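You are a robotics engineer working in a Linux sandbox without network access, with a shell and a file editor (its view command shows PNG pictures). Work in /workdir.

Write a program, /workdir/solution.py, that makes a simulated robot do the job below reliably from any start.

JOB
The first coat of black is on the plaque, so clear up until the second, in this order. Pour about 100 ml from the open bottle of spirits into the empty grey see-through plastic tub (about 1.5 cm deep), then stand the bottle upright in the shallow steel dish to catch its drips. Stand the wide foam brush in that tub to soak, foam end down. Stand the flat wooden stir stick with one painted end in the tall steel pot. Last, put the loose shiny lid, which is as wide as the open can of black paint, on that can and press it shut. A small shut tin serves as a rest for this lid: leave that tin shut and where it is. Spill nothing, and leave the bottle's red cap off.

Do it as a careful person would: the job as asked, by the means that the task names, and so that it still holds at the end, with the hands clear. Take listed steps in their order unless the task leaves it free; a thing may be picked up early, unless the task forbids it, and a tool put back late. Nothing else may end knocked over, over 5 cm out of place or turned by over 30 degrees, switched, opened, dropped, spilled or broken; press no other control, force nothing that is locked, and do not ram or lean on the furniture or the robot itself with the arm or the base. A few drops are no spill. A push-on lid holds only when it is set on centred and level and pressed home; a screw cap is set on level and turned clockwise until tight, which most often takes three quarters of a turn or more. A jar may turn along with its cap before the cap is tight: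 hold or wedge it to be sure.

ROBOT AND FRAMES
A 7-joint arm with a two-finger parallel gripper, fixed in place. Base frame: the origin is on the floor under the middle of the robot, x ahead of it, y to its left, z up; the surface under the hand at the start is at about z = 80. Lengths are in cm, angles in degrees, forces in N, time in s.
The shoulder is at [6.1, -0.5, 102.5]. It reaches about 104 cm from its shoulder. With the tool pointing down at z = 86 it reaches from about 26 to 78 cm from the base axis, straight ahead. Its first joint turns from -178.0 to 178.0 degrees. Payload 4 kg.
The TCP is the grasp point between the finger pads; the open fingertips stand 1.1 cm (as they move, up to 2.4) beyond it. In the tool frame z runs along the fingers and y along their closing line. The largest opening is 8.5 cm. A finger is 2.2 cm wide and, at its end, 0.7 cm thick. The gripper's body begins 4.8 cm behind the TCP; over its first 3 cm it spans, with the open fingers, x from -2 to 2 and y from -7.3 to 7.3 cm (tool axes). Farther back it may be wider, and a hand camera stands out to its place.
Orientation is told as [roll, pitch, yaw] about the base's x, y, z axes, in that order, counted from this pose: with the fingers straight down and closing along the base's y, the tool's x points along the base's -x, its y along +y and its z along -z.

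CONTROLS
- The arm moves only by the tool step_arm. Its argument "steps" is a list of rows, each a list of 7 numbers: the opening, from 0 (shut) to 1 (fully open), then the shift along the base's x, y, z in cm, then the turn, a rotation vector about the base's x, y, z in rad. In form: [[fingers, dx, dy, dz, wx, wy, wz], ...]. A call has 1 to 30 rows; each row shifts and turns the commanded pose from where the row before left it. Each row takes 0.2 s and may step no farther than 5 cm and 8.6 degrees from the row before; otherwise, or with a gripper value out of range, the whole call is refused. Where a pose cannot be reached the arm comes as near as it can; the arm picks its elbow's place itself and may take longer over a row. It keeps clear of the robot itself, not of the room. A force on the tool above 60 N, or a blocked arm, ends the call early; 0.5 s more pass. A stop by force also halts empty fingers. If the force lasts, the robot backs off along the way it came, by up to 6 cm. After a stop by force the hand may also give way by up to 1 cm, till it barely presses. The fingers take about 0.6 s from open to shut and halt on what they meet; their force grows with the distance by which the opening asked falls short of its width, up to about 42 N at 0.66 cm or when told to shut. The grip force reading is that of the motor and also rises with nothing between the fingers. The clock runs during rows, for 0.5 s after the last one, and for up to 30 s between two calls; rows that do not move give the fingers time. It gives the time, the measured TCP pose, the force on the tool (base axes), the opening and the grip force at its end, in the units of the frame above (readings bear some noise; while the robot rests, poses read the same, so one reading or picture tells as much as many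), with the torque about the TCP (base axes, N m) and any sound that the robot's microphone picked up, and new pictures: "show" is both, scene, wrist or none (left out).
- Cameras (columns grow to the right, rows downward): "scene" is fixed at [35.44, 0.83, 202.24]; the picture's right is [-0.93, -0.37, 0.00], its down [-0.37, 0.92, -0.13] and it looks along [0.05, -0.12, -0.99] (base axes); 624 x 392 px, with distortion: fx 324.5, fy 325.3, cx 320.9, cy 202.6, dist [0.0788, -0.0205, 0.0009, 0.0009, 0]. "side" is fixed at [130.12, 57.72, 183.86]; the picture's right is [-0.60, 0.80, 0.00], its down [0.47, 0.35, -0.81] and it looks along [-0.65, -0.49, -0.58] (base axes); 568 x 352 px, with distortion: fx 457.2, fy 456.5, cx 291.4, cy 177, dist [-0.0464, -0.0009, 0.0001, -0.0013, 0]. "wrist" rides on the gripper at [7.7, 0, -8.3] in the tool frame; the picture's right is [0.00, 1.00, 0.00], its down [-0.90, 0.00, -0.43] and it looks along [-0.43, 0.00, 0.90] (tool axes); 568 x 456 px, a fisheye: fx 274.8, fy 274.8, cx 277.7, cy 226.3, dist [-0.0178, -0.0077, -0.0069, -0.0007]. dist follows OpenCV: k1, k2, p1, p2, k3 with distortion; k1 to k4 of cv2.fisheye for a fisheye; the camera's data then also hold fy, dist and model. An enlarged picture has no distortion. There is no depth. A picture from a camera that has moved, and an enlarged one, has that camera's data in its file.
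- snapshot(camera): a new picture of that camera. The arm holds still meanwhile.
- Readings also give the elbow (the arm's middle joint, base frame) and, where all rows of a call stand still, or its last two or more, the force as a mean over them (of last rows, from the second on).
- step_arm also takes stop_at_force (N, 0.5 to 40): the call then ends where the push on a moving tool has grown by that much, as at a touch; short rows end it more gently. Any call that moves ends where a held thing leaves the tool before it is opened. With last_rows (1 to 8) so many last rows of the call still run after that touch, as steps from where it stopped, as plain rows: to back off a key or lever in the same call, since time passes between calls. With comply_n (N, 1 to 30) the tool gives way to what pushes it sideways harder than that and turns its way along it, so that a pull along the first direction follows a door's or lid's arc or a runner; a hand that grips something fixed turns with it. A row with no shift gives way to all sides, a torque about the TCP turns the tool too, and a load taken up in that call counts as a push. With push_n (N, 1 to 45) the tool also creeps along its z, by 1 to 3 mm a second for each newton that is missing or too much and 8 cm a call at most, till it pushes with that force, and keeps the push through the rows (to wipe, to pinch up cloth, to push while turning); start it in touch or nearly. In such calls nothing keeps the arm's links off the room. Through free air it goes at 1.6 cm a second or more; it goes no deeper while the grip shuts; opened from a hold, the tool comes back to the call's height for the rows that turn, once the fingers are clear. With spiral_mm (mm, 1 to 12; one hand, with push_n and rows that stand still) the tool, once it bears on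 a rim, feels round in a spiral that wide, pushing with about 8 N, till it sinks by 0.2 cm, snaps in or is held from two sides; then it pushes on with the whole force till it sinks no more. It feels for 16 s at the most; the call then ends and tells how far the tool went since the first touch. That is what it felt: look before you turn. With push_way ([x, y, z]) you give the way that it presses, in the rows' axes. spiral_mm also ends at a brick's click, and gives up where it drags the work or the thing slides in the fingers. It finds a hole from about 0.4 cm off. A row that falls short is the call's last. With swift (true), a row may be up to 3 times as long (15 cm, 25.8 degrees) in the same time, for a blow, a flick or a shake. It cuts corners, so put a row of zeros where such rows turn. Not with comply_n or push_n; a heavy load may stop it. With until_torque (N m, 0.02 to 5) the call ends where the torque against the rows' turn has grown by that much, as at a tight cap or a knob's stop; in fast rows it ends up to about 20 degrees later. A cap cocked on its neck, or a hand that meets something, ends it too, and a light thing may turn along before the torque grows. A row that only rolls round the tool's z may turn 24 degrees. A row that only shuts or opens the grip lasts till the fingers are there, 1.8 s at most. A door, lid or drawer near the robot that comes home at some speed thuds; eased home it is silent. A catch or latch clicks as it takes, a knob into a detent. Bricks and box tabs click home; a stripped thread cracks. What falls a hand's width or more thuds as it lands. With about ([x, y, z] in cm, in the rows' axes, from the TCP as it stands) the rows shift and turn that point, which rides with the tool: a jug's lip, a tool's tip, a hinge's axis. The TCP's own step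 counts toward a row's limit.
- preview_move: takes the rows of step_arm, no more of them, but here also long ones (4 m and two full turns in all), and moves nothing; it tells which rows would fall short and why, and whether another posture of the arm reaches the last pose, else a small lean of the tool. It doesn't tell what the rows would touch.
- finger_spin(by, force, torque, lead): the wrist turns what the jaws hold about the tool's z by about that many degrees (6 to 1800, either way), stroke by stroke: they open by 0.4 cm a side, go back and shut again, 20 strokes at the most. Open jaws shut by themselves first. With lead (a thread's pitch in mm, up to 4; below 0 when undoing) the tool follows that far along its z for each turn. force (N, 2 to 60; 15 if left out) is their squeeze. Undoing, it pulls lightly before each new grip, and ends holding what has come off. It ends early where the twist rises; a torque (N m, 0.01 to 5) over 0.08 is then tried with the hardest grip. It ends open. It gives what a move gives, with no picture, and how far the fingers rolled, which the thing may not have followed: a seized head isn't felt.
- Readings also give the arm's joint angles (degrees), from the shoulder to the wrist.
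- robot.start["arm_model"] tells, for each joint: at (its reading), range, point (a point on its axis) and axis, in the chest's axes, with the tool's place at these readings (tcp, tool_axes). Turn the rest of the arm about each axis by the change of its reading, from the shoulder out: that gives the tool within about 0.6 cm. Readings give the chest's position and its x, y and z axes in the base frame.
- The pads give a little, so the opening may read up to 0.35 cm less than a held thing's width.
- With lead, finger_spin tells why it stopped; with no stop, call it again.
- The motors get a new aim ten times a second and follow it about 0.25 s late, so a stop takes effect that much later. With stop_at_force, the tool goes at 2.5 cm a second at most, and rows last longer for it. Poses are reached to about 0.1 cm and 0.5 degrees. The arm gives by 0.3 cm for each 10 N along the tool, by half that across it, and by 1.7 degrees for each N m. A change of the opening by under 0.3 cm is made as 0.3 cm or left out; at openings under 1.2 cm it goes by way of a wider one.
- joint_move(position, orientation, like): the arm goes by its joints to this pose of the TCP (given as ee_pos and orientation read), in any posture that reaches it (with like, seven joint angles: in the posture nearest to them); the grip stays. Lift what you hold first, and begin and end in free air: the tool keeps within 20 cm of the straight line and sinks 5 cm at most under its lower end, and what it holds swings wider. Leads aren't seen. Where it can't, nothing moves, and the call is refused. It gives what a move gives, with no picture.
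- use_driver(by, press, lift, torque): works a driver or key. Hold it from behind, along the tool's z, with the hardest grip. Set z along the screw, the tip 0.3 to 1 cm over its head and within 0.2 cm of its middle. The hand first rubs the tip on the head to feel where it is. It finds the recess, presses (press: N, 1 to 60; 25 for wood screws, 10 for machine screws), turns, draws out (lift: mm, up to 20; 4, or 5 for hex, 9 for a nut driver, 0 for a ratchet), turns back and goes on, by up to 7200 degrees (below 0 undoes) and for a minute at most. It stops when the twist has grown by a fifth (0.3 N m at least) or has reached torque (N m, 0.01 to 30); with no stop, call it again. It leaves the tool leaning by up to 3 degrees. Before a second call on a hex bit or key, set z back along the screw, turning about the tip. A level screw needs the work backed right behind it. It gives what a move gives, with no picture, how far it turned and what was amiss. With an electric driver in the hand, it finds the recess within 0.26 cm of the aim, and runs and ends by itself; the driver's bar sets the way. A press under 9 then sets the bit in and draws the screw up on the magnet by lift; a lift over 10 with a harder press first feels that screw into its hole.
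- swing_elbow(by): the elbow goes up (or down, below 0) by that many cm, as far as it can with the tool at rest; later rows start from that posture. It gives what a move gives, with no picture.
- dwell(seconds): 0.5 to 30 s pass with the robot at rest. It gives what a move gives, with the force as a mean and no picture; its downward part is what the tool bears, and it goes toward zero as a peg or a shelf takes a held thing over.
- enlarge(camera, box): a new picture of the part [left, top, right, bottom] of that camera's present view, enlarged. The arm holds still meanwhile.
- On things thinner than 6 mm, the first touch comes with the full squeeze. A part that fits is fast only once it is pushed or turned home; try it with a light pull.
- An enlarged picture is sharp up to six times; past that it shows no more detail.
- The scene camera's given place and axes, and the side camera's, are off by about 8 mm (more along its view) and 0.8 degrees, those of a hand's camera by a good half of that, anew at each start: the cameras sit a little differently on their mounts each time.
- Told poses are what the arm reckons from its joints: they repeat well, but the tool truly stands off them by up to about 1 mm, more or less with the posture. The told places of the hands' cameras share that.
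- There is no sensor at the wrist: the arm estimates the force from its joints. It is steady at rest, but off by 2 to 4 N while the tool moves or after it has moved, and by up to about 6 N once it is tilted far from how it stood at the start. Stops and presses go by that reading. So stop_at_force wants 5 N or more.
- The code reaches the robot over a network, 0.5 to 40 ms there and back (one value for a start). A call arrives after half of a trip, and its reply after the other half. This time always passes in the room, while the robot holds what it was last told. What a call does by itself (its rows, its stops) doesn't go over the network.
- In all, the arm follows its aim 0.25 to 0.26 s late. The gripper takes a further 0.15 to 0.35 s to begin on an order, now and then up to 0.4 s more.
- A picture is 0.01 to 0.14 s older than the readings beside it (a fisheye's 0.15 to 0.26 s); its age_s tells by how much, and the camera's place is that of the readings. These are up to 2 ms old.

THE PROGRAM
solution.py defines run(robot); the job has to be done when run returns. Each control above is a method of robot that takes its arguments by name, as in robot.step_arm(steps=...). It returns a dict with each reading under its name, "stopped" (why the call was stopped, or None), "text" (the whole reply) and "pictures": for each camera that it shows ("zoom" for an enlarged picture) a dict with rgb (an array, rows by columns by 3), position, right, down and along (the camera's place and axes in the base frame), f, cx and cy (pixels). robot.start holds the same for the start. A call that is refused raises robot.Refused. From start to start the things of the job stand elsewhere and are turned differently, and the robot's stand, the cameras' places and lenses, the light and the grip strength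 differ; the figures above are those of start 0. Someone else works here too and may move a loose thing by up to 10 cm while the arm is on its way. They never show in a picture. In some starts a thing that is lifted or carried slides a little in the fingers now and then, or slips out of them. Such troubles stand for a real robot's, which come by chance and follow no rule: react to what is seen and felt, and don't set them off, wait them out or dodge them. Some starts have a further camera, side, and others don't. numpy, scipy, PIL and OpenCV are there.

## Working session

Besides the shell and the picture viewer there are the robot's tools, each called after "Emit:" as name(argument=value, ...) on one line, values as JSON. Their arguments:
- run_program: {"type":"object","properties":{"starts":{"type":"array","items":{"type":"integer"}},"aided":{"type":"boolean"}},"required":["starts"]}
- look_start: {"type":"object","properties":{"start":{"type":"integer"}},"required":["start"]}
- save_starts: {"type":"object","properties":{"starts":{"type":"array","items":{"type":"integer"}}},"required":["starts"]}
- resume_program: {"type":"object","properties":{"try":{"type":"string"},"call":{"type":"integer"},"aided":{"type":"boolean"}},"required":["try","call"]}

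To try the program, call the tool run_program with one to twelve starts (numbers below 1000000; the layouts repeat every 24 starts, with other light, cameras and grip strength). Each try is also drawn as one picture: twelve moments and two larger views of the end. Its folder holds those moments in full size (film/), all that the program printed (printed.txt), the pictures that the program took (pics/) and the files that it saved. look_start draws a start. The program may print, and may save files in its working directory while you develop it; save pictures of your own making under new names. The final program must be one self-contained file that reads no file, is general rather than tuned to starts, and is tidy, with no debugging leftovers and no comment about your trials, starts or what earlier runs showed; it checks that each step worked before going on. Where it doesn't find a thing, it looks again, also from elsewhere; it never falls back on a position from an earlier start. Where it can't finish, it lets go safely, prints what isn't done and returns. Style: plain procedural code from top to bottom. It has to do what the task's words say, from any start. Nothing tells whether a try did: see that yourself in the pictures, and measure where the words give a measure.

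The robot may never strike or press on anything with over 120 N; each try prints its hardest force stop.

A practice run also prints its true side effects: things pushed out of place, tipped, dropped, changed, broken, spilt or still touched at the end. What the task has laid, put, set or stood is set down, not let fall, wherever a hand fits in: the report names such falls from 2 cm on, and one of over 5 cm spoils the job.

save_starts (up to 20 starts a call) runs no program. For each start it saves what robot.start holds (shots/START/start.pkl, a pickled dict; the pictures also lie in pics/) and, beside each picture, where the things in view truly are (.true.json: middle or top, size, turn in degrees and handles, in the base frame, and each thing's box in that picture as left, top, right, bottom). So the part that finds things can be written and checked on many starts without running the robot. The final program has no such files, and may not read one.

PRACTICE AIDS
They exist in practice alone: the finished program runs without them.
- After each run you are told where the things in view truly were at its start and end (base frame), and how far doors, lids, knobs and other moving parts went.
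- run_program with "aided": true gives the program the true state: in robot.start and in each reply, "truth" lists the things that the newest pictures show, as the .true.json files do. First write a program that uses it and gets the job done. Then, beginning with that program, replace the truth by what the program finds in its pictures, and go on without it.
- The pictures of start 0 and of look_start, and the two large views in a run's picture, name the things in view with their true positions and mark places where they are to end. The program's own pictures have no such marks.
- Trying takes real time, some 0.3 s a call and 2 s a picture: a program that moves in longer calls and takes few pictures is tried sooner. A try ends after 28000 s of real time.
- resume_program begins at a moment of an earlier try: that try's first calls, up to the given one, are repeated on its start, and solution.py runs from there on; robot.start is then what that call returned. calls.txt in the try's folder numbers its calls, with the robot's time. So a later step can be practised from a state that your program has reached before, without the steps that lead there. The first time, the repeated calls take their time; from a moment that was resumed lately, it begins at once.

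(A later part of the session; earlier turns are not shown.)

```bash
cd /workdir && cat src/d_bottle.py src/d_stand.py src/d_lid.py src/c_5held.py src/x_dev.py src/e11.py src/e14.py
```

```text
# ---------------------------------------------------------------- ways to handle the bottle

BOTTLE_GRIP = 8.5       # how high on the bottle the fingers take it
BOTTLE_DIP = 12.0
CARRY = 12.5            # how high the bottle's foot is carried
# By tilt: the height of the bottle's mouth over the table, and how far it stays short of the tub's middle.
POUR_TILTS = [0, 30, 50, 65, 78, 90, 110]
POUR_HEIGHTS = [36.8, 32.0, 25.5, 20.0, 15.5, 13.6, 12.6]
POUR_SHORT = [12.0, 6.0, 3.0, 1.8, 1.5, 1.2, 1.2]


def bottle_load(grip):
    """Balls that cover the bottle when it is held this high."""
    return np.array([(*(aimed(0, BOTTLE_DIP).T @ UP * (height - grip)), radius) for height, radius
                     in ((3.0, 4.3), (6.5, 4.2), (10.5, 4.2), (14.5, 4.0), (19, 2.8), (23, 1.9))])


def bottle_grips(*_):
    options = []
    for offset in range(-105, 106, 15):
        hold = point(things["bottle"], BOTTLE_GRIP), aimed(bearing(things["bottle"]) + offset, BOTTLE_DIP)
        ready = shifted(backed(hold, 11), 2 * UP)
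        above = shifted(ready, 10 * UP)
        lifted = shifted(hold, CARRY * UP)
        options.append({"hold": hold, "ready": ready, "lifted": lifted, "held": BOTTLE_GRIP, "legs": [
            leg([above] + line(above, ready), OPEN_FINGERS),
            leg(line(ready, hold) + line(hold, lifted), OPEN_FINGERS, ["bottle", "dish"])]})
    return options


def pour_pose(heading, side, grip, tilt):
    """The pose that tilts the bottle to one side of the heading, with its mouth over the tub."""
    tilted = turn(level(heading), -side * tilt)
    mouth = (point(things["tub"], np.interp(tilt, POUR_TILTS, POUR_HEIGHTS))
             - level(heading + 90 * side) * np.interp(tilt, POUR_TILTS, POUR_SHORT))
    return mouth - tilted @ UP * (BULK["bottle"][1] - grip), tilted @ aimed(heading, BOTTLE_DIP)


def pours(start, grip):
    options, balls = [], np.vstack([OPEN_FINGERS, bottle_load(grip)])
    for heading in bearing(things["tub"]) + np.arange(-105, 106, 15):
        for side in (-1, 1):
            tilting = [pour_pose(heading, side, grip, tilt) for tilt in range(0, 101, 10)]
            options += [{"heading": heading, "side": side, "cost": rise / 10,
                         "legs": [leg(carried(start, tilting[0], rise), balls, ["bottle"]),
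                                  leg(tilting[1:] + tilting[-2::-1], balls, ["bottle", "tub"])]}
                        for rise in (0, 7)]
    return options


def bottle_stands(start, grip):
    options, balls = [], np.vstack([OPEN_FINGERS, bottle_load(grip)])
    for offset in range(-150, 151, 15):
        stood = point(things["dish"], 0.4 + grip), aimed(bearing(things["dish"]) + offset, BOTTLE_DIP)
        above, clear = (point(stood[0], CARRY + grip), stood[1]), backed(stood, 8)
        options += [{"stood": stood, "above": above, "cost": rise / 10, "legs": [
            leg(carried(start, above, rise), balls, ["bottle"]),
            leg(line(above, stood) + line(stood, clear), OPEN_FINGERS, ["bottle", "dish"])]} for rise in (0, 7)]
    return options


# ---------------------------------------------------------------- ways to handle the brush and the stick

# "holds" (along it, from its middle) and "dips" are the ways to grip it. The fingers are opened to "around"
# and asked to shut to "squeeze". It is stood with its tip "aside" of the vessel's middle, leaning by "lean",
# and then settles at a slant of about "slant".
LONG = {"brush": {"around": 4.0, "squeeze": 0.0, "holds": (-4, -6.5, -2.5), "dips": (55, 70, 90),
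                  "into": "tub", "aside": 0.0, "lean": 9.0, "slant": 37.0},
        "stick": {"around": 4.2, "squeeze": 2.2, "holds": (-4, -2, -6, -8, 0, -10, -12, 1.5), "dips": (90, 75),
                  "into": "pot", "aside": 0.8, "lean": 12.0, "slant": 33.0}}
FLOOR = 0.3   # the height of the floor of the tub and of the pot


def finger_balls(gap):
    return SHUT_FINGERS[[0, 0, 1, 2]] + np.outer([1, -1, 0.7, -0.7], [0, gap / 2, 0, 0])


def lowest_corner(axes, gap):
    """From the TCP to the lowest edge of the fingertips."""
    return finger_reach(gap) * axes[:, 2] - 1.1 * axes[:, 0] * np.sign(np.round(axes[2, 0], 2))


def long_grips(name, *_):
    shape, middle, along = LONG[name], things[name]["middle"], things[name]["along"]
    fingers, options = finger_balls(shape["around"]), []
    for rank, where in enumerate(shape["holds"]):
        for steepness, dip in enumerate(shape["dips"]):
            for roll in (0, 180):
                axes, spot = aimed(heading_of(along), dip, roll), middle + along * where
                depth = max(spot[2] - TABLE - 1.3, 0.0)
                hold = point(spot, depth + 0.1) - lowest_corner(axes, 2 * BARS[name]["half"]), axes
                ready, lifted = shifted(hold, 10 * UP), shifted(hold, 14 * UP)
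                options.append({"hold": hold, "ready": ready, "lifted": lifted, "on table": depth == 0,
                                "cost": 0.3 * rank + 0.8 * steepness + roll / 400,
                                "held": {"middle": axes.T @ (middle - hold[0]), "along": axes.T @ along},
                                "legs": [leg([lifted, ready], fingers, [name]),
                                         leg(line(ready, hold) + line(hold, lifted), fingers, [name, "boards", "table"])]})
    return options


def long_load(name, held):
    bar = BARS[name]
    return np.array([(*(held["middle"] + held["along"] * s), bar["broad"] + 0.5 if s > bar["to"] else 1.6)
                     for s in np.linspace(bar["from"] + 1, bar["tip"] - 1.5, 9)])


def leaning(name, heading, slant):
    """The middle and the direction of the brush or stick where it leans on its vessel's rim."""
    radius, height, _ = CIRCLES[LONG[name]["into"]][0]
    rim = point(things[LONG[name]["into"]], height) + level(heading) * (radius - 0.5)
    along = turn(level(heading + 90), slant) @ -UP
    return rim + along * ((height - FLOOR) / -along[2] - BARS[name]["tip"]), along


def bar_cylinders(name, middle, along):
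    """Cylinders that cover the brush or stick."""
    spots = middle + np.outer(np.linspace(BARS[name]["from"] + 1, BARS[name]["to"], 4), along)
    return [(x, y, 2.8, z + (1.5 if z > TABLE + 3 else 0.5)) for x, y, z in spots]


def long_stands(name, _, held):
    """Options to stand the held thing in its vessel, leaning away from the hand or towards it."""
    shape, vessel = LONG[name], things[LONG[name]["into"]]
    own = [held["along"], unit(np.cross(held["along"], np.cross([0, 1, 0], held["along"])))]
    later = [things["lid"], things["can"], (things["lid"] + things["can"]) / 2,
             things["lid"] - 15 * level(bearing(things["lid"]))[:2], things["can"] - 15 * level(bearing(things["can"]))[:2]]
    if name == "brush":
        later += [things["stick"]["middle"] + things["stick"]["along"] * s for s in (-9, -4)]
    options = []
    for heading in range(0, 360, 15):
        across = level(heading + 90)
        down = turn(across, shape["lean"]) @ -UP
        butt = bar_cylinders(name, *leaning(name, heading, shape["slant"]))[0]
        crowding = sum(np.exp(-apart(butt, place) / 8) for place in later)
        for side in (-1, 1):
            axes = Rotation.align_vectors([down, side * across], own)[0].as_matrix()
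            tip = axes @ (held["middle"] + BARS[name]["tip"] * held["along"])
            stood = point(vessel, FLOOR) + level(heading) * shape["aside"] - tip, axes
            above = shifted(stood, (BULK[shape["into"]][1] + 3.5) * UP)
            towards_hand = axes[:, 2] @ level(heading) < 0
            options.append({"stood": stood, "above": above, "heading": heading,
                            "cost": 4 * crowding + 0.8 * towards_hand, "legs": [
                                leg([shifted(above, 3 * UP), above], np.vstack([SHUT_FINGERS, long_load(name, held)]), [name]),
                                leg(line(above, stood) + line(stood, backed(stood, 7)),
                                    finger_balls(shape["around"] + 1), [name])]})
    return options


# ---------------------------------------------------------------- ways to handle the lid

LID_RADIUS = 5.15
LID_REST = 7.85         # the height of the lid's middle on the tin
LID_HALF = 0.35         # half its thickness
CAN_TOP = 10.9
LID_BITE = 1.15         # how far the fingertips reach over the lid's edge
LID_SHORT = 1.9         # how far short of the can's middle the lid is set down, for the lower finger
LID_GAP = 2.6           # how wide the fingers open round its edge


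def lid_load(held):
    return np.array([(*(held + 3.2 * np.array([np.cos(a), 0, np.sin(a)])), 2.3) for a in np.radians(range(0, 360, 60))])


def lid_grips(*_):
    options, beyond = [], LID_RADIUS - LID_BITE + finger_reach(2 * LID_HALF)
    for offset in range(-165, 166, 10):
        for roll in (-90, 90):
            axes = aimed(bearing(things["lid"]) + offset, 0, roll)
            hold = backed((point(things["lid"], LID_REST), axes), beyond)
            ready = backed(hold, 4)
            above, lifted = shifted(ready, 10 * UP), shifted(hold, 6 * UP)
            options.append({"hold": hold, "ready": ready, "lifted": lifted, "held": np.array([0, 0, beyond]), "legs": [
                leg([above] + line(above, ready), SHUT_FINGERS),
                leg(line(ready, hold) + line(hold, lifted), SHUT_FINGERS, ["lid", "tin"])]})
    return options


def lid_sets(start, held):
    """Options to lay the lid on the can's rim, short of its middle, and to slide it home from there."""
    options, balls = [], np.vstack([SHUT_FINGERS, lid_load(held)])
    for offset in range(-90, 91, 15):
        heading = bearing(things["can"]) + offset
        axes = aimed(heading, 0, -90 * np.sign(start[1][2, 1]))
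        laid = point(things["can"], CAN_TOP + LID_HALF) - level(heading) * LID_SHORT - axes @ held, axes
        above = shifted(laid, 3 * UP)
        beside = shifted(backed(above, 9), 2 * UP)
        home = backed((point(things["can"], CAN_TOP + 1.0), axes), LID_RADIUS + finger_reach(0))
        options += [{"laid": laid, "above": above, "home": home, "cost": rise / 20, "legs": [
            leg(carried(start, beside, rise), balls, ["lid", "tin"]),
            leg(line(beside, above), balls, ["lid", "can"]),
            leg([laid, backed(laid, 3), home, backed(home, 3)], SHUT_FINGERS, ["lid", "can"])]} for rise in (1, 11, 21)]
    return options


def lid_presses(*_):
    """Options to set the shut fingertips on the middle of the lid."""
    options = []
    for dip in (90, 70, 55, 40):
        for offset in range(-90, 91, 30):
            axes = aimed(bearing(things["can"]) + offset, dip)
            touch = point(things["can"], CAN_TOP + 0.3) - lowest_corner(axes, 0), axes
            above = shifted(touch, 12 * UP)
            options.append({"touch": touch, "above": above, "cost": abs(dip - 70) / 20, "legs": [
                leg([above], SHUT_FINGERS), leg(line(above, touch), SHUT_FINGERS, ["can", "lid"])]})
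    return options


# ---------------------------------------------------------------- seeing the bottle in the hand, and the liquid

def grip_height(view, last):
    """How high on the bottle the fingers are, by its label's top and its neck's ring; None if these don't show."""
    red, _, blue = cv2.split(view["colour"])
    marks = np.dstack([between((blue - red) / (blue + 0.1), 0.08, 0.5), tint(view["colour"], "red")])
    (label, top, _), _, (neck, collar, _), _ = CIRCLES["bottle"]
    circles = [(label, top + way * step) for way in (-1, 1) for step in (0.06, 0.2, 0.6)] + [(neck, collar)]
    probes = np.vstack([ring((0, 0), radius, height - top - TABLE, 36) for radius, height in circles])
    upright = arm["pose"][1] @ aimed(0, BOTTLE_DIP).T

    def scores(amounts):
        leans = Rotation.from_rotvec(np.outer(0.04 * amounts[:, 3], [0, 1, 0])).as_matrix()
        points = probes @ leans + (amounts[:, None, :3] * [0.3, 0.1, 2.0] + (top - last) * UP)
        pixels = project(view, arm["pose"][0] + points @ upright.T).astype(np.float32)
        values = cv2.remap(marks, pixels, None, cv2.INTER_LINEAR).reshape(len(amounts), 7, -1, 2).mean(2)
        return (values[:, :3, 0] - values[:, 3:6, 0]).mean(1) + 0.2 * values[:, 6, 1]

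    score, amounts = best_amounts(scores, 4)
    print("  hold", round(score, 2), amounts * [0.3, 0.1, -2, 2.3] + [0, 0, last, 0])  # DEV
    return last - 2.0 * amounts[2] if score > 0.15 else None


def liquid_line(view, expected):
    """The height of the liquid's dark line on the tub's far wall, near the one expected; None if it doesn't show."""
    place, sights = pinned([view], "tub", things["tub"], 0.8)
    radius, rim, _ = CIRCLES["tub"][0]
    eye, heights = eye_of(view), np.arange(0.5, 4.5, 0.03)
    wall = np.array([point(place, 0) + (radius - 0.2) * level(heading_of(place - eye[:2]) + angle) for angle in range(-50, 51)])
    wall = wall + heights[:, None, None] * UP
    colour, shown = sampled(view, wall)
    mouth = wall + (eye - wall) * (TABLE + rim - wall[..., 2:]) / (eye[2] - wall[..., 2:])
    shown &= np.linalg.norm(mouth[..., :2] - place, axis=2) < radius - 0.4
    steps = ndimage.gaussian_filter(np.log(colour.mean(2) + 0.05), (2, 3), order=(1, 0))
    strength = (np.tanh(steps / 0.015) * shown).sum(1).clip(0) / np.maximum(shown.sum(1), 40)
    best = np.argmax(strength * np.exp(-((heights - expected - 0.3) / 1.3) ** 2))
    if not sights or strength[best] < 0.3:
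        return None
    return float(np.average(heights, weights=strength ** 3 * (np.abs(heights - heights[best]) < 0.6)))

import pickle, sys, time, json, os
LOG=[]; TR={}
NAMES={'spirits bottle':'bottle','rinsing tub':'tub','steel parts dish':'dish','dish':'dish','brush pot':'pot','black enamel can':'can','black enamel can lid':'lid','small enamel tin':'tin','lid':'cap','wide foam brush':'brush','stir stick':'stick','turntable tray':'turntable'}
STD={'time_s','ee_pos','orientation','contact_force','ft_torque','finger_gap','gripper_force','joint angles','elbow','chest position','chest axes','truth','pictures','text','stopped','mean force',"joints allow a turn about the tool's z of"}
def eat(r):
    for t in r.get('truth') or []:
        TR[t['name']]=t
def truth_things(tr=None):
    for n,t in (tr or TR).items():
        k=NAMES.get(n)
        if k is None: continue
        c=np.array(t.get('centre') or t['top'],float)
        if k in('brush','stick'): things[k]={'middle':c[:2],'heading':t['yaw']}
        elif k=='turntable': in_way['clutter']=[(c[0],c[1],13,87)]
        else: things[k]=c[:2]
    if 'lid' in things and 'tin' not in things: things['tin']=things['lid']
class Spy:
    def __init__(s,robot): s.r=robot; s.start=robot.start; s.Refused=robot.Refused; s.n=0; eat(robot.start)
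    def __getattr__(s,name):
        def f(**kw):
            try: r=getattr(s.r,name)(**kw)
            except s.Refused as e: CALLS.write(f'REFUSED {name} {str(kw)[:400]} {e}\n'); raise
            s.n+=1; eat(r)
            LOG.append((s.n,name,kw,{k:v for k,v in r.items() if k!='pictures'}))
            if 'ee_pos' in r:
                ex={k[:90]:str(v)[:120] for k,v in r.items() if k not in STD}
                CALLS.write(f"{s.n} {name} t={r['time_s']} p={r['ee_pos']} o={r['orientation']} F={r.get('mean force',r['contact_force'])} gap={r['finger_gap']} g={r['gripper_force']} q={[round(x) for x in r['joint angles']]} {r['stopped'] or ''} {ex or ''}\n")
            return r
        return f
def dev_start(robot):
    global CALLS
    sys.stdout=open('out.txt','w',buffering=1); CALLS=open('spy.txt','w',buffering=1)
    np.set_printoptions(suppress=True,precision=2,linewidth=160)
    if 'arm_model' not in robot.start: robot.start['arm_model']=pickle.load(open('/workdir/shots/0/start.pkl','rb'))['arm_model']
    return Spy(robot)
def dev_setup(robot):
    robot=dev_start(robot); arm['robot']=robot; load_model(robot.start); noted(robot.start); arm['aim']=arm['pose']; arm['opening']=1.0 if robot.start['gripper_force']<5 and robot.start['finger_gap']>.5 else 0.0
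    return robot
def dump(): pickle.dump(LOG,open('log.pkl','wb'))
def brief(tag=''):
    r=arm['reply']; print(tag,r['time_s'],r['ee_pos'],'F',r.get('mean force',r['contact_force']),'T',r['ft_torque'],'gap',r['finger_gap'],r['gripper_force'],r['stopped'] or '',{k:v for k,v in r.items() if k not in STD} or '')
def dproject(c,P):
    d=np.asarray(P,float)-c['position']; x,y,z=d@c['right'],d@c['down'],d@c['along']
    x,y=x/z,y/z; r2=x*x+y*y; k=c.get('dist')
    if c.get('model')=='fisheye':
        r=np.sqrt(r2)+1e-9; t=np.arctan(r); s=t*(1+k[0]*t**2+k[1]*t**4+k[2]*t**6+k[3]*t**8)/r; x,y=x*s,y*s
    elif k is not None:
        s=1+k[0]*r2+k[1]*r2**2+k[4]*r2**3; x,y=x*s+2*k[2]*x*y+k[3]*(r2+2*x*x),y*s+k[2]*(r2+2*y*y)+2*k[3]*x*y
    return np.stack([c['cx']+c['f']*x,c['cy']+c.get('fy',c['f'])*y],-1)
def snap(c='wrist'): return arm['robot'].snapshot(camera=c)['pictures'][c]
FIX={}
def dzoom(name,P,half):
    if name=='wrist': c=snap()
    else:
        if name not in FIX: FIX[name]=snap(name)
        c=FIX[name]
    u,v=dproject(c,P); h=half*c['f']/np.linalg.norm(np.array(P)-c['position']); H,W=c['rgb'].shape[:2]
    try: return arm['robot'].enlarge(camera=name,box=[int(max(0,u-h)),int(max(0,v-h*.7)),int(min(W,u+h)),int(min(H,v+h*.7))])['pictures']['zoom']
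    except arm['robot'].Refused as e: print('zoom refused',e)
def offline(n):
    import glob
    s=pickle.load(open(f'/workdir/shots/{n}/start.pkl','rb')); tr={}
    for m in (n,n+24,n-24):
        for f in glob.glob(f'/workdir/shots/{m}/pics/*true.json'):
            for t in json.load(open(f))['things']: tr.setdefault(t['name'],t)
    things.clear(); in_way.clear(); load_model(s); noted(s); arm['aim']=arm['pose']; truth_things(tr)
    if 'lid' not in things: things['lid']=things['tin']=np.array([26.9,-26.9])
    return s,tr
def loadpic(f):
    f=f.replace('.png',''); c=json.load(open(f+'.json'))
    for k in('position','right','down','along','dist'):
        if k in c: c[k]=np.array(c[k],float)
    c['rgb']=np.ascontiguousarray(cv2.imread(f+'.png')[:,:,::-1]); return c
def circ(c,r,h,n=90):
    a=np.linspace(0,2*np.pi,n,endpoint=False); return np.stack([c[0]+r*np.cos(a),c[1]+r*np.sin(a),np.full(n,TABLE+h)],-1)
def draw(c,sets,sc=2,proj=None):
    im=cv2.resize(np.ascontiguousarray(c['rgb'][:,:,::-1]),None,fx=sc,fy=sc,interpolation=cv2.INTER_CUBIC)
    cols=[(0,0,255),(0,255,0),(255,0,0),(0,255,255),(255,0,255),(255,255,0)]
    for i,P in enumerate(sets):
        for u,v in ((proj or dproject)(c,P).reshape(-1,2)+.5)*sc-.5:
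            if np.isfinite(u+v) and abs(u)+abs(v)<1e5: cv2.circle(im,(int(round(u)),int(round(v))),1,cols[i%6],-1)
    return im
real_run=run
def run(robot):
    import traceback
    robot=dev_start(robot)
    def wrap(name):
        f=globals()[name]
        def g(*a,**k):
            t=time.process_time(); CALLS.write(f'# {name} {a[:1] if a and isinstance(a[0],str) else ""}\n')
            r=f(*a,**k)
            if name=='plan': print('plan',a[1],round(r['total'],1),'idx',r['index'],f'{time.process_time()-t:.1f}s')
            if name=='survey': print({k:(np.round(v,2) if k not in BARS else v) for k,v in things.items()},mounts['wrist'],len(in_way['boards']))
            if name=='peek': print('peeked',a[0])
            pickle.dump((things,in_way,mounts,seen,tub,{k:v for k,v in arm.items() if k not in('robot','reply')}),open(f'state_{robot.n}.pkl','wb')) if name in STEPS else 0
            return r
        globals()[name]=g
    STEPS=('survey','pour','stand_bottle','stand_long','lay_lid','recover')
    for n in STEPS+('plan','peek','find','approach','bring','press_lid','grip'): wrap(n)
    try: real_run(robot)
    except Exception: print(traceback.format_exc()[-1500:])
def run(robot):
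    import traceback
    global WANTED
    robot=dev_start(robot); D={'views':[]}
    try:
        arm.update(robot=robot, held=None, opening=1.0, cameras=["wrist"] + [c for c in ("scene", "side") if c in robot.start["pictures"]])
        load_model(robot.start); noted(robot.start); arm["aim"]=arm["pose"]
        rng=np.random.default_rng(int(abs(robot.start['pictures']['scene']['position'][0])*100))
        WANTED=rng.choice([70,100,100,130]); print('wanted',WANTED)
        survey()
        for k in range(3):
            try: pour(); break
            except Trouble as e: print(e); recover()
        print('final',likely(spirits['poured']))
        stand_bottle()
        for slope in (45,52,60):
            V=peek(point(things['tub'],4),slope); z=past_load([enlarged(V[0],point(things['tub'],4),9)])[0]
            D['views'].append((slope,z)); print(slope,liquid_line(z,.25+likely(spirits['poured'])/70))
        D.update(things=dict(things),mounts=mounts,seen=SEEN,spirits=spirits,log=[(l[1],l[3]) for l in LOG])
        pickle.dump(D,open('data.pkl','wb'))
        def dumps(*_):
            out=[]
            for h in range(0,360,30):
                for sd in (-1,1):
                    hold=point(things['tub']+4.9*level(h)[:2],8.5),aimed(h+90*sd,90); up=shifted(hold,22*UP)
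                    tips=[(up[0],turn(level(h+90),a)@up[1]) for a in range(-10,-111,-10)]
                    out.append({'hold':hold,'up':up,'tips':tips,'legs':[leg([up]+line(up,hold)+[up]+tips,SHUT_FINGERS,['tub'])]})
            return out
        o=plan([dumps],'dump',anew=True); set_fingers(3); begin(o); move([o['hold']],cm=2); set_fingers(0); move([o['up']],cm=2); move(o['tips'],degrees=4); weight(8)
    except Exception: print(traceback.format_exc()[-1500:])
```

```bash
cd /workdir && cat src/c_1cam.py src/c_2round.py src/c_3find.py src/c_4long.py
```

```text
# ---------------------------------------------------------------- cameras

# How each camera truly sits on its mount: a shift (cm) and a turn (rad) in its own axes.
mounts = {camera: np.zeros(6) for camera in ("wrist", "scene", "side")}
WRIST_CAMERA = np.array([7.7, 0.0, -8.3])
CORNERS = np.array([(x, y, z) for x in (-1, 1) for y in (-1, 1) for z in (-1, 1)], float)
BALL = 1.1 * np.vstack([CORNERS / np.sqrt(3), np.eye(3), -np.eye(3)])


def project(view, points, mount=None):
    """The pixels at which a view shows these points; those out of its field lie far outside it."""
    mount = mounts[view["camera"]] if mount is None else mount
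    local = ((points - view["position"]) @ view["axes"].T - mount[:3]) @ cv2.Rodrigues(mount[3:])[0]
    x, y, z = np.moveaxis(local, -1, 0)
    k, aside = view.get("dist"), np.hypot(x, y) + 1e-9
    angle = np.arctan2(aside, z)
    if view.get("model") == "fisheye":
        scale = angle * np.polyval([*k[::-1], 1.0], angle ** 2) / aside
        x, y = x * scale, y * scale
    else:
        x, y = x / np.maximum(z, 1e-3), y / np.maximum(z, 1e-3)
        if k is not None:
            r2 = np.minimum(x * x + y * y, 2.0)
            scale = np.polyval([k[4], k[1], k[0], 1.0], r2)
            x, y = (x * scale + 2 * k[2] * x * y + k[3] * (r2 + 2 * x * x),
                    y * scale + 2 * k[3] * x * y + k[2] * (r2 + 2 * y * y))
    pixels = np.stack([view["cx"] + view["f"] * x, view["cy"] + view.get("fy", view["f"]) * y], -1)
    return np.where((angle < 1.45)[..., None], pixels.clip(-5e3, 5e3), -1e4)


def finger_reach(gap):
    """How far the fingertips stand beyond the TCP at this gap."""
    return 2.4 - 5.7 + np.sqrt(5.7 ** 2 - (min(gap, 8.5) / 2 - 0.63) ** 2)


def robot_parts(camera):
    """Sets of points whose hulls cover the parts of the robot that this camera may have in view."""
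    tcp, tool = arm["pose"]
    if camera == "wrist":
        half, tip = arm["reply"]["finger_gap"] / 2, finger_reach(arm["reply"]["finger_gap"])
        boxes = [[(0, 0, -9.0, 2.4, 4.2, 2.7)]]
        for side in (-1, 1):
            knuckle = (0, side * (half + 1.8), tip - 5.7, 1.9, 1.5, 0.9)
            boxes += [[(0, side * (half + 0.55), tip - 2.2, 1.3, 0.75, 2.4)],
                      [(0, side * (half + 1.0), tip - 3.6, 1.3, 1.2, 0.9), knuckle],
                      [knuckle, (0, side * 3.8, -8.5, 2.0, 3.0, 0.9)]]
        return [tcp + np.vstack([CORNERS * box[3:] + box[:3] for box in part]) @ tool.T for part in boxes]
    points = chain(arm["joints"][None])[2][0]
    links = [(points[1], points[3], 6.0), (points[3], points[5], 5.5), (points[5], tcp - 8 * tool[:, 2], 5.0),
             (tcp + tool @ [0, -4, -3], tcp + tool @ [0, 4, -3], 2.8),
             (tcp + tool @ [7, 0, -10], tcp + tool @ [4, 0, -16], 3.5)]
    links += [(point((x, y), 10), np.array([x, y, min(top, 170.0)]), radius) for x, y, radius, top in STAND]
    return [np.vstack([end + BALL * radius for end in ends]) for *ends, radius in links]


def masked(view, parts):
    """The view without what these sets of points cover."""
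    clear = view["clear"].copy()
    for part in parts:
        pixels = project(view, part)
        pixels = pixels[pixels[:, 0] > -1e4].astype(np.int32)
        if len(pixels) > 2:
            cv2.fillConvexPoly(clear, cv2.convexHull(pixels), 0.0)
    return dict(view, clear=clear)


def as_view(picture, camera, white=None):
    """A picture with its colours as shares of the table's white, and a mask of where the room shows."""
    rgb = np.asarray(picture["rgb"], np.float32)
    view = dict(picture, camera=camera, position=np.array(picture["position"], float),
                axes=np.array([picture[key] for key in ("right", "down", "along")], float),
                clear=np.ones(rgb.shape[:2], np.float32))
    if camera == "wrist":
        view["position"] = arm["pose"][0] + arm["pose"][1] @ WRIST_CAMERA
    if view.get("model") == "fisheye":
        rows, columns = np.indices(rgb.shape[:2])
        view["clear"][np.hypot(columns - view["cx"], rows - view["cy"]) > view["f"]] = 0
    view = masked(view, robot_parts(camera))
    if white is None:
        shown = rgb[view["clear"] > 0]
        palest = shown.min(1)
        white = np.median(shown[palest >= np.percentile(palest, 80)], 0)
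    return dict(view, white=white, colour=rgb / white)


def sampled(view, points):
    """The colours that a view shows at a grid of points, and whether it shows each of them."""
    pixels = project(view, points).astype(np.float32)
    return (cv2.remap(view["colour"], pixels, None, cv2.INTER_CUBIC, borderMode=cv2.BORDER_REPLICATE).clip(0),
            cv2.remap(view["clear"], pixels, None, cv2.INTER_LINEAR) > 0.99)


def plane(middle, half, step, height):
    """A square grid of points at a height over the table; x grows with the column, y with the row."""
    offsets = step * np.arange(-round(half / step), round(half / step) + 1)
    return point(middle, height) + np.stack([*np.meshgrid(offsets, offsets), 0 * np.outer(offsets, offsets)], -1)


def ring(place, radius, height, count=72):
    angles = np.linspace(0, 2 * np.pi, count, endpoint=False)
    return point(place, height) + radius * np.stack([np.cos(angles), np.sin(angles), 0 * angles], -1)


# ---------------------------------------------------------------- seeing round things

# The circles (radius, height, side) that each shows: all round (0), on the near side (1) or the far one (-1).
CIRCLES = {"turntable": [(13.15, 7.2, 0), (12.15, 7.5, 0)],
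           "dish": [(7.4, 4.03, 0)],
           "bottle": [(3.78, 13.75, 0), (3.72, 1.75, 1), (1.7, 21.65, 0), (1.33, 24.1, 0)],
           "can": [(5.42, 10.8, -1), (5.35, 8.9, 1), (4.22, 10.8, 0)],
           "pot": [(3.87, 10.5, 0), (3.9, 0.0, 1)],
           "tub": [(4.97, 9.45, 0), (4.95, 0.2, 1)],
           "lid": [(5.1, 8.13, 0), (4.5, 8.15, 0)],
           "cap": [(1.72, 2.1, 0)]}
WALLS = {"bottle": (3.78, 2.0, 13.7), "can": (5.35, 0.5, 10.8), "pot": (3.88, 0.0, 10.5), "tub": (4.95, 0.5, 9.4)}


def edge_field(colour, shown, blur, power):
    """For each pixel the edge's strength, as a vector at twice the angle of its normal."""
    soft = cv2.GaussianBlur(np.sqrt(colour + 0.02), (0, 0), blur)
    slopes = (cv2.Sobel(soft, cv2.CV_32F, 1, 0) + 1j * cv2.Sobel(soft, cv2.CV_32F, 0, 1)) * (blur / 3.2)
    field = (slopes ** 2).mean(2) / ((np.abs(slopes) ** 2).mean(2) + 0.03 ** 2) ** power
    field *= cv2.erode(shown.astype(np.uint8), np.ones((5, 5), np.uint8))
    return np.dstack([field.real, field.imag]).astype(np.float32)


def stencil(starts, ends, half):
    """A template for edge_field, made from short strokes given in pixels about its middle."""
    strokes = (ends - starts) @ [1, 1j]
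    values = -strokes ** 2 / (np.abs(strokes) + 1e-9)
    columns, rows = (np.rint((starts + ends) / 2).astype(int) + half).clip(0, 2 * half).T
    template = np.zeros((2 * half + 1, 2 * half + 1, 2), np.float32)
    np.add.at(template, (rows, columns), np.column_stack([values.real, values.imag]))
    return template / float(np.abs(values).sum())


def outline(circles, wall, place, eye):
    """Short strokes (their starts and ends) along the edges that a round thing shows to an eye."""
    lines = []
    for radius, height, side in circles:
        points = ring(place, radius, height, int(radius * 80))
        facing = ((points - point(place, height)) * (eye - points)).sum(1)
        lines.append(np.stack([points, np.roll(points, 1, 0)])[:, side * facing >= 0])
    if wall and apart(eye, place) > wall[0] + 1:
        spread = np.degrees(np.arccos(wall[0] / apart(eye, place)))
        for side in (-1, 1):
            foot = point(place, 0) + wall[0] * level(heading_of(eye[:2] - place) + side * spread)
            points = foot + np.outer(np.arange(wall[1], wall[2], 0.08), UP)
            lines.append(np.stack([points[:-1], points[1:]]))
    return np.concatenate(lines, 1)


def eye_of(view):
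    return view["position"] + mounts[view["camera"]][:3] @ view["axes"]


def peak_of(scores):
    """The column and row of the highest score, between pixels; None if it lies on the border."""
    row, column = np.unravel_index(scores.argmax(), scores.shape)
    if not (0 < row < scores.shape[0] - 1 and 0 < column < scores.shape[1] - 1):
        return None
    triples = np.array([scores[row, column - 1:column + 2], scores[row - 1:row + 2, column]])
    return np.array([column, row]) + 0.5 * (triples @ [-1, 0, 1]) / (triples @ [-1, 2, -1] + 1e-12)


def sighting(view, name, place, reach, circles=None):
    """Slide a thing's outline over a view, within reach of its place. Gives the best fit, or None."""
    eye, step = eye_of(view), 0.07
    height = (circles or CIRCLES[name])[0][1]
    middle = point(place, height)
    ahead, distance = unit(middle - eye), np.linalg.norm(middle - eye)
    across = unit(np.cross(ahead, view["axes"][1]))
    sides = np.array([across, np.cross(ahead, across)])
    strokes = outline(circles or CIRCLES[name], None if circles else WALLS.get(name), place, eye) - eye
    if (strokes @ ahead).min() < 0.3 * distance or ahead @ view["axes"][2] < 0.3 or ahead[2] > -0.33:
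        return None
    strokes = strokes @ sides.T * (distance / step / (strokes @ ahead))[..., None]
    half, slide = int(np.abs(strokes).max()) + 1, int(reach / step) + 1
    offsets = step * np.arange(-half - slide, half + slide + 1)
    colour, shown = sampled(view, middle + np.stack(np.meshgrid(offsets, offsets), -1) @ sides)
    template = stencil(*strokes, half)
    share = float((np.linalg.norm(template, axis=2) * shown[slide:-slide, slide:-slide]).sum())
    if share < 0.5:
        return None
    grain = distance / view["f"]
    field = edge_field(colour, shown, max(1.2, 0.4 * grain / step), 0.75)
    scores = cv2.matchTemplate(field, template, cv2.TM_CCORR)
    peak = peak_of(scores)
    if peak is None:
        return None
    return {"view": {key: value for key, value in view.items() if key not in ("rgb", "colour", "clear")},
            "name": name, "height": height, "score": float(scores.max()) / share, "share": share, "grain": grain,
            "pixel": project(view, middle + (peak - slide) * step @ sides),
            "doubt": np.hypot(0.3, 0.05 / grain) / share}


# The colours that each shows: kind, inner and outer radius, height, and the share of it to expect there.
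LOOKS = {"turntable": [("wood", 12.0, 13.0, 7.2, 0.7)],
         "dish": [("grey", 5.5, 7.0, 4.0, 0.4)],
         "bottle": [("blue", 3.3, 4.1, 13.2, 0.25), ("red", 1.2, 2.0, 21.7, 0.2),
                    ("pale", 4.5, 8.0, 0.0, 0.3)],
         "can": [("black", 0.0, 5.2, 10.8, 0.5)],
         "pot": [("dark", 0.0, 3.4, 10.5, 0.7)],
         "tub": [("grey", 0.0, 4.5, 9.45, 0.8), ("even", 0.0, 4.0, 9.45, 0.8)],
         "lid": [("bright", 0.0, 4.0, 8.1, 0.15), ("uneven", 2.5, 4.4, 8.1, 0.5)],
         "cap": [("red", 0.0, 1.3, 2.1, 0.8), ("pale", 2.5, 4.0, 0.0, 0.4)]}
GREYS = {"black": (-9, 0.22), "dark": (0.04, 0.45), "grey": (0.33, 0.78), "pale": (0.6, 9), "bright": (0.8, 9)}
# The least likeness at which each counts as found, and the least score of an outline that clearly fits.
LIKELY = {"turntable": 0.45, "dish": 0.45, "bottle": 0.12, "can": 0.5, "pot": 0.5, "tub": 0.42, "lid": 0.42, "cap": 0.4}
CLEAR = {"dish": 0.18, "bottle": 0.12, "can": 0.2, "pot": 0.18, "tub": 0.14, "lid": 0.18}
COARSE = 0.3


def between(values, low, high):
    """From 0 at low to 1 at high."""
    return np.clip((values - low) / (high - low), 0.0, 1.0)


def tint(colour, kind):
    """How much each pixel is of this kind, from 0 to 1."""
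    red, green, blue = cv2.split(colour)
    grey = (red + green + blue) / 3
    if kind == "red":
        return between((red - np.maximum(green, blue)) / (red + 0.1), 0.1, 0.35)
    if kind == "blue":
        return between((blue - red) / (blue + 0.1), 0.12, 0.3)
    if kind == "warm":
        return between((red - blue) / (red + 0.1), 0.1, 0.22) * between(green / (red + 0.01), 0.5, 0.6)
    if kind == "wood":
        return tint(colour, "warm") * between((green - blue) / (red + 0.01), 0.56, 0.48)
    if kind == "pale wood":
        return between(red - blue, 0.03, 0.2) * between((red - blue) / (red + 0.1), 0.55, 0.45)
    if kind in ("even", "uneven"):
        range_ = cv2.morphologyEx(cv2.blur(grey, (2, 2)), cv2.MORPH_GRADIENT, np.ones((3, 3), np.uint8))
        return between(range_, *((0.09, 0.05) if kind == "even" else (0.05, 0.09)))
    low, high = GREYS[kind]
    plain = between((np.abs(red - green) + np.abs(green - blue)) / (grey + 0.15), 0.35, 0.25)
    return plain * between(grey, low - 0.04, low + 0.04) * between(grey, high + 0.04, high - 0.04)


def likeness(view, name, middle, half):
    """Maps of how well the thing would fit at each place about the middle, and of how well that shows."""
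    radius, height, _ = CIRCLES[name][0]
    grid = plane(middle, half, COARSE, height)
    colour, shown = sampled(view, grid)
    size = int(radius / COARSE) + 2
    circle = ring((0, 0), radius / COARSE, 0, 400)[:, :2]
    template = stencil(circle, np.roll(circle, 1, 0), size)
    field = edge_field(colour, shown, 1.0, 1.0)
    edges = sum(cv2.filter2D(field[..., k], -1, template[..., k]) for k in (0, 1))
    share = cv2.filter2D(shown.astype(np.float32), -1, np.linalg.norm(template, axis=2))
    score = edges / np.maximum(share, 0.6)
    distances = COARSE * np.hypot(*(np.indices(template.shape[:2]) - size))
    for kind, inner, outer, at, expected in LOOKS[name]:
        if abs(at - height) > 0.1:
            colour, shown = sampled(view, plane(middle, half, COARSE, at))
        band = ((distances >= inner) & (distances <= outer)).astype(np.float32)
        found, room = cv2.split(cv2.filter2D(np.dstack([tint(colour, kind) * shown, shown]), -1, band / band.sum()))
        score *= 0.25 + 0.75 * np.minimum(found / np.maximum(room, 0.3) / expected, 1.0)
    rays = eye_of(view) - grid
    return score, between(share, 0.45, 0.9) * between(rays[..., 2] / np.linalg.norm(rays, axis=2), 0.3, 0.7)


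def search(views, name, middle, half, slack):
    """The places about the middle where the views best agree on the thing, with their scores."""
    total, weights = 0.0, 0.3
    for view in views:
        score, weight = likeness(view, name, middle, half)
        size = 2 * round(slack * (1 if view["camera"] == "wrist" else 2) / COARSE) + 1
        spread = cv2.dilate(score, cv2.getStructuringElement(cv2.MORPH_ELLIPSE, (size, size)))
        total, weights = total + weight * cv2.GaussianBlur(spread, (0, 0), size / 5), weights + weight
    scores = total / weights
    peaks = (scores == ndimage.maximum_filter(scores, 15)) & (scores > 0.05)
    places = plane(middle, half, COARSE, 0)[peaks][:, :2]
    return sorted(zip(scores[peaks], places), key=lambda pair: -pair[0])


def misfit(sight, place, mount=None):
    return (project(sight["view"], point(place, sight["height"]), mount) - sight["pixel"]) / sight["doubt"]


def softened(errors):
    """Rows of errors, with the large ones counting for less."""
    return (errors / (1 + (errors ** 2).sum(1, keepdims=True) / 4) ** 0.35).ravel()


def place_from(sights, near):
    """The place that best fits these sightings of one thing."""
    return optimize.least_squares(lambda place: softened(np.array([misfit(sight, place) for sight in sights])), near).x


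def pinned(views, name, place, reach):
    """Fit a thing's outline to the views, from within reach of a place. Gives the place and the sightings."""
    sights = []
    for reach in (reach, 0.6):
        sights = [sighting(view, name, place, reach) for view in views]
        sights = [sight for sight in sights if sight and sight["score"] > 0.6 * CLEAR[name]]
        if not sights:
            break
        place = place_from(sights, place)
    return place, sights


def evidence(sights):
    """How surely these sightings show the thing: above 1 is sure."""
    shares = [sight["share"] for sight in sights]
    return sum(sight["score"] / CLEAR[sight["name"]] * share for sight, share in zip(sights, shares)) / (sum(shares) + 0.15)


def is_free(name, place):
    """Whether the thing could stand there, clear of the other round things."""
    mates = {name, {"lid": "tin", "bottle": "dish", "dish": "bottle"}.get(name)}
    return all(apart(place, things[other]) > 0.7 * (CIRCLES[name][0][0] + radius)
               for other, (radius, _) in BULK.items() if other in things and other not in mates)


def spotted(views, name):
    """The place and the sightings of a round thing, where it stood or a little way off; None if not seen."""
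    last = things[name]
    moved = [place for score, place in search(views, name, last, 20, 0.3)
             if score > 0.6 * LIKELY[name] and apart(place, last) < 14 and is_free(name, place)]
    fits = [pinned(views, name, last, 0.6)] + [pinned(views, name, place, 3.0) for place in moved[:2]]
    best = max(fits, key=lambda fit: evidence(fit[1]) * (1.0 if apart(fit[0], last) < 0.7 else 0.85))
    return best if evidence(best[1]) > 1 else None


def calibrate(sights, places):
    """Fit the cameras' mounts and the things' places to the sightings. Gives the places."""
    spread = np.array([0.35, 0.35, 0.8, 0.007, 0.007, 0.005]) * np.array([[1.0], [1.7], [1.7]])

    def unpacked(values):
        return dict(zip(mounts, values[:18].reshape(3, 6) * spread)), dict(zip(places, values[18:].reshape(-1, 2)))

    def misfits(values):
        fits, spots = unpacked(values)
        errors = [misfit(sight, spots[sight["name"]], fits[sight["view"]["camera"]]) for sight in sights]
        return np.concatenate([softened(np.array(errors)), values[:18]])

    first = np.concatenate([(np.array(list(mounts.values())) / spread).ravel(), *places.values()])
    fits, spots = unpacked(optimize.least_squares(misfits, first, max_nfev=25, ftol=1e-4).x)
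    mounts.update(fits)
    return spots


# ---------------------------------------------------------------- seeing the brush and the stick

# Along each, from its middle: where the bare wood begins and ends, and where the black part ends;
# half the width of the wood and of the black part; the height and the rise (cm per cm) as it lies.
BARS = {"brush": {"from": -9.2, "to": 5.3, "tip": 11.8, "half": 0.55, "broad": 3.7, "height": 0.8, "rise": 0.03},
        "stick": {"from": -15.0, "to": 6.5, "tip": 15.0, "half": 1.3, "broad": 1.3, "height": 0.3, "rise": 0.0}}


def standing_parts():
    return [np.vstack([ring(things[name], radius, at, 12) for at in (0, height)])
            for name, (radius, height) in BULK.items() if name in things and name != "cap"]


def table_maps(views, middle, half):
    """Maps of the table's pale wood, warm colours, black and any wood, as the views show it together."""
    grid, total, weights = plane(middle, half, COARSE, 0.5), 0.0, 1e-3
    for view in views:
        colour, shown = sampled(masked(view, standing_parts()), grid)
        rays = eye_of(view) - grid
        distance = np.linalg.norm(rays, axis=2)
        weight = (shown * np.minimum(view["f"] * rays[..., 2] / distance ** 2, 6.0) ** 2)[..., None]
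        kinds = [tint(colour, "pale wood"), tint(colour, "warm"), between(colour.max(2), 0.6, 0.35), tint(colour, "wood")]
        total, weights = total + weight * np.dstack(kinds), weights + weight
    return (total / weights).astype(np.float32)


def bar_search(maps, name, middle):
    """The best score, middle and direction for the brush or stick lying on the table."""
    bar = BARS[name]
    spots = np.argwhere(cv2.blur(maps[..., 0], (2, 2)) - 0.5 * cv2.blur(maps[..., 1], (21, 21)) > 0.25)[:, ::-1]
    if not len(spots):
        return 0.0, None, None
    spots = spots[::len(spots) // 5000 + 1].astype(np.float32)
    centre = (bar["from"] + bar["to"]) / 2
    wood, black = np.linspace(bar["from"] + 0.5, bar["to"] - 0.5, 12), np.linspace(bar["to"] + 1, bar["tip"] - 1, 4)
    inner, outer = bar["half"] - 0.5, bar["half"] + 0.8
    probes = [[(s, t) for s in lengths for t in widths] for lengths, widths in (
        (wood, (-inner, inner)), (wood, (outer,)), (wood, (-outer,)),
        (black, (0.7 - bar["broad"], bar["broad"] - 0.7)), ((bar["from"] - 1, bar["to"] + 1), (-inner, inner)))]
    best = 0.0, None, None
    for heading in range(0, 360, 3):
        axes = np.array([level(heading), level(heading + 90)])[:, :2]
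        inside, left, right, tip, ends = (
            cv2.remap(maps, spots[:, None] + ((np.array(part) - [centre, 0]) @ axes / COARSE).astype(np.float32),
                      None, cv2.INTER_LINEAR).mean(1) for part in probes)
        scores = (inside[:, 0] - np.maximum(left[:, 1], right[:, 1]) - 0.3 * ends[:, 0]) * (0.3 + 0.7 * tip[:, 2])
        if scores.max() > best[0]:
            place = middle + (spots[scores.argmax()] - len(maps) // 2) * COARSE - centre * axes[0]
            best = float(scores.max()), point(place, bar["height"]), unit(level(heading) + bar["rise"] * UP)
    return best


def bar_scores(view, wood, name, middles, alongs, flat):
    """For each pose of the brush or stick: how well its wood stands out in a view, and how much shows."""
    bar = BARS[name]
    across = np.cross(alongs, flat if name == "stick" else eye_of(view) - middles)
    across /= np.linalg.norm(across, axis=1, keepdims=True)
    edges = [(s, side * bar["half"], 0, side) for s in np.linspace(bar["from"] + 0.6, bar["to"] - 0.6, 12)
             for side in (-1, 1)]
    edges += [(bar[end], t * bar["half"], way, 0) for end, way in (("from", -1), ("to", 1)) for t in (-0.4, 0, 0.4)]
    edges = np.array(edges)
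    probes = edges[:, :2] + np.array([[-0.12, -0.3, -0.5], [0.12, 0.3, 0.5]])[..., None, None] * edges[:, 2:]
    points = middles[:, None] + probes.reshape(-1, 2) @ np.stack([alongs, across], 1)
    values, shown = (part.reshape(len(middles), 2, -1) for part in sampled(dict(view, colour=wood), points))
    shown = shown.all(1)
    return ((values[:, 0] - values[:, 1]) * shown).mean(1), shown.mean(1)


def best_amounts(scores, count):
    """The best score of a row of amounts, each usually within 1 or so, and that row."""
    chance = np.random.default_rng(0)
    mean, spread = np.zeros(count), np.eye(count)
    for _ in range(12):
        amounts = chance.multivariate_normal(mean, spread, 400)
        found = scores(amounts)
        best = np.argsort(0.002 * (amounts ** 2).sum(1) - found)[:40]
        mean, spread = amounts[best].mean(0), 1.5 * np.cov(amounts[best].T)
    return float(found[best].mean()), mean


def bar_fit(views, name, middle, along, moves, flat=UP):
    """Fit the pose of the brush or stick to the views. Gives the score, the middle and the direction.

    Each row of moves is a way in which it may be off: a shift of its middle and one of its direction.
    """
    views = [view for view in views
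             if bar_scores(view, view["clear"], name, middle[None], along[None], flat)[1][0] > 0.25]
    if not views:
        return 0.0, middle, along
    woods = [tint(view["colour"], "pale wood") for view in views]
    weights = [min(view["f"] / np.linalg.norm(eye_of(view) - middle), 15.0) for view in views]

    def posed(amounts):
        changes = amounts @ moves
        alongs = along + changes[:, 3:]
        return middle + changes[:, :3], alongs / np.linalg.norm(alongs, axis=1, keepdims=True)

    def scores(amounts):
        found, shown = sum(weight * np.array(bar_scores(view, wood, name, *posed(amounts), flat))
                           for view, wood, weight in zip(views, woods, weights))
        return found / np.maximum(shown, 0.5 * sum(weights))

    score, amounts = best_amounts(scores, len(moves))
    return score, *(part[0] for part in posed(amounts[None]))


def free_moves(along, across, slide, aside, swing, heave, tilt):
    """Moves for bar_fit: shifts along, across and square to both, and turns to the last two sides."""
    square, none = np.cross(along, across), np.zeros(3)
    return np.array([np.concatenate(pair) for pair in (
        (slide * along, none), (aside * across, none), (none, swing * across),
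        (heave * square, none), (none, tilt * square))])


def boards_in(maps, middle):
    """Low cylinders that cover the boards and plaques in the table's maps."""
    wide = cv2.morphologyEx((maps[..., 3] > 0.5).astype(np.uint8), cv2.MORPH_CLOSE, np.ones((5, 5), np.uint8))
    depth = ndimage.distance_transform_edt(ndimage.binary_fill_holes(wide)) * COARSE
    grid, cylinders = plane(middle, len(maps) // 2 * COARSE, COARSE, 0)[..., :2], []
    depth[np.linalg.norm(grid - arm["shoulder"][:2], axis=2) > 85] = 0
    while depth.max() > 2.0 and len(cylinders) < 10:
        centre, radius = grid.reshape(-1, 2)[depth.argmax()], depth.max()
        cylinders.append((*centre, radius + 0.5, TABLE + 4.0))
        depth[np.linalg.norm(grid - centre, axis=2) < radius + 0.5] = 0
    return cylinders
```

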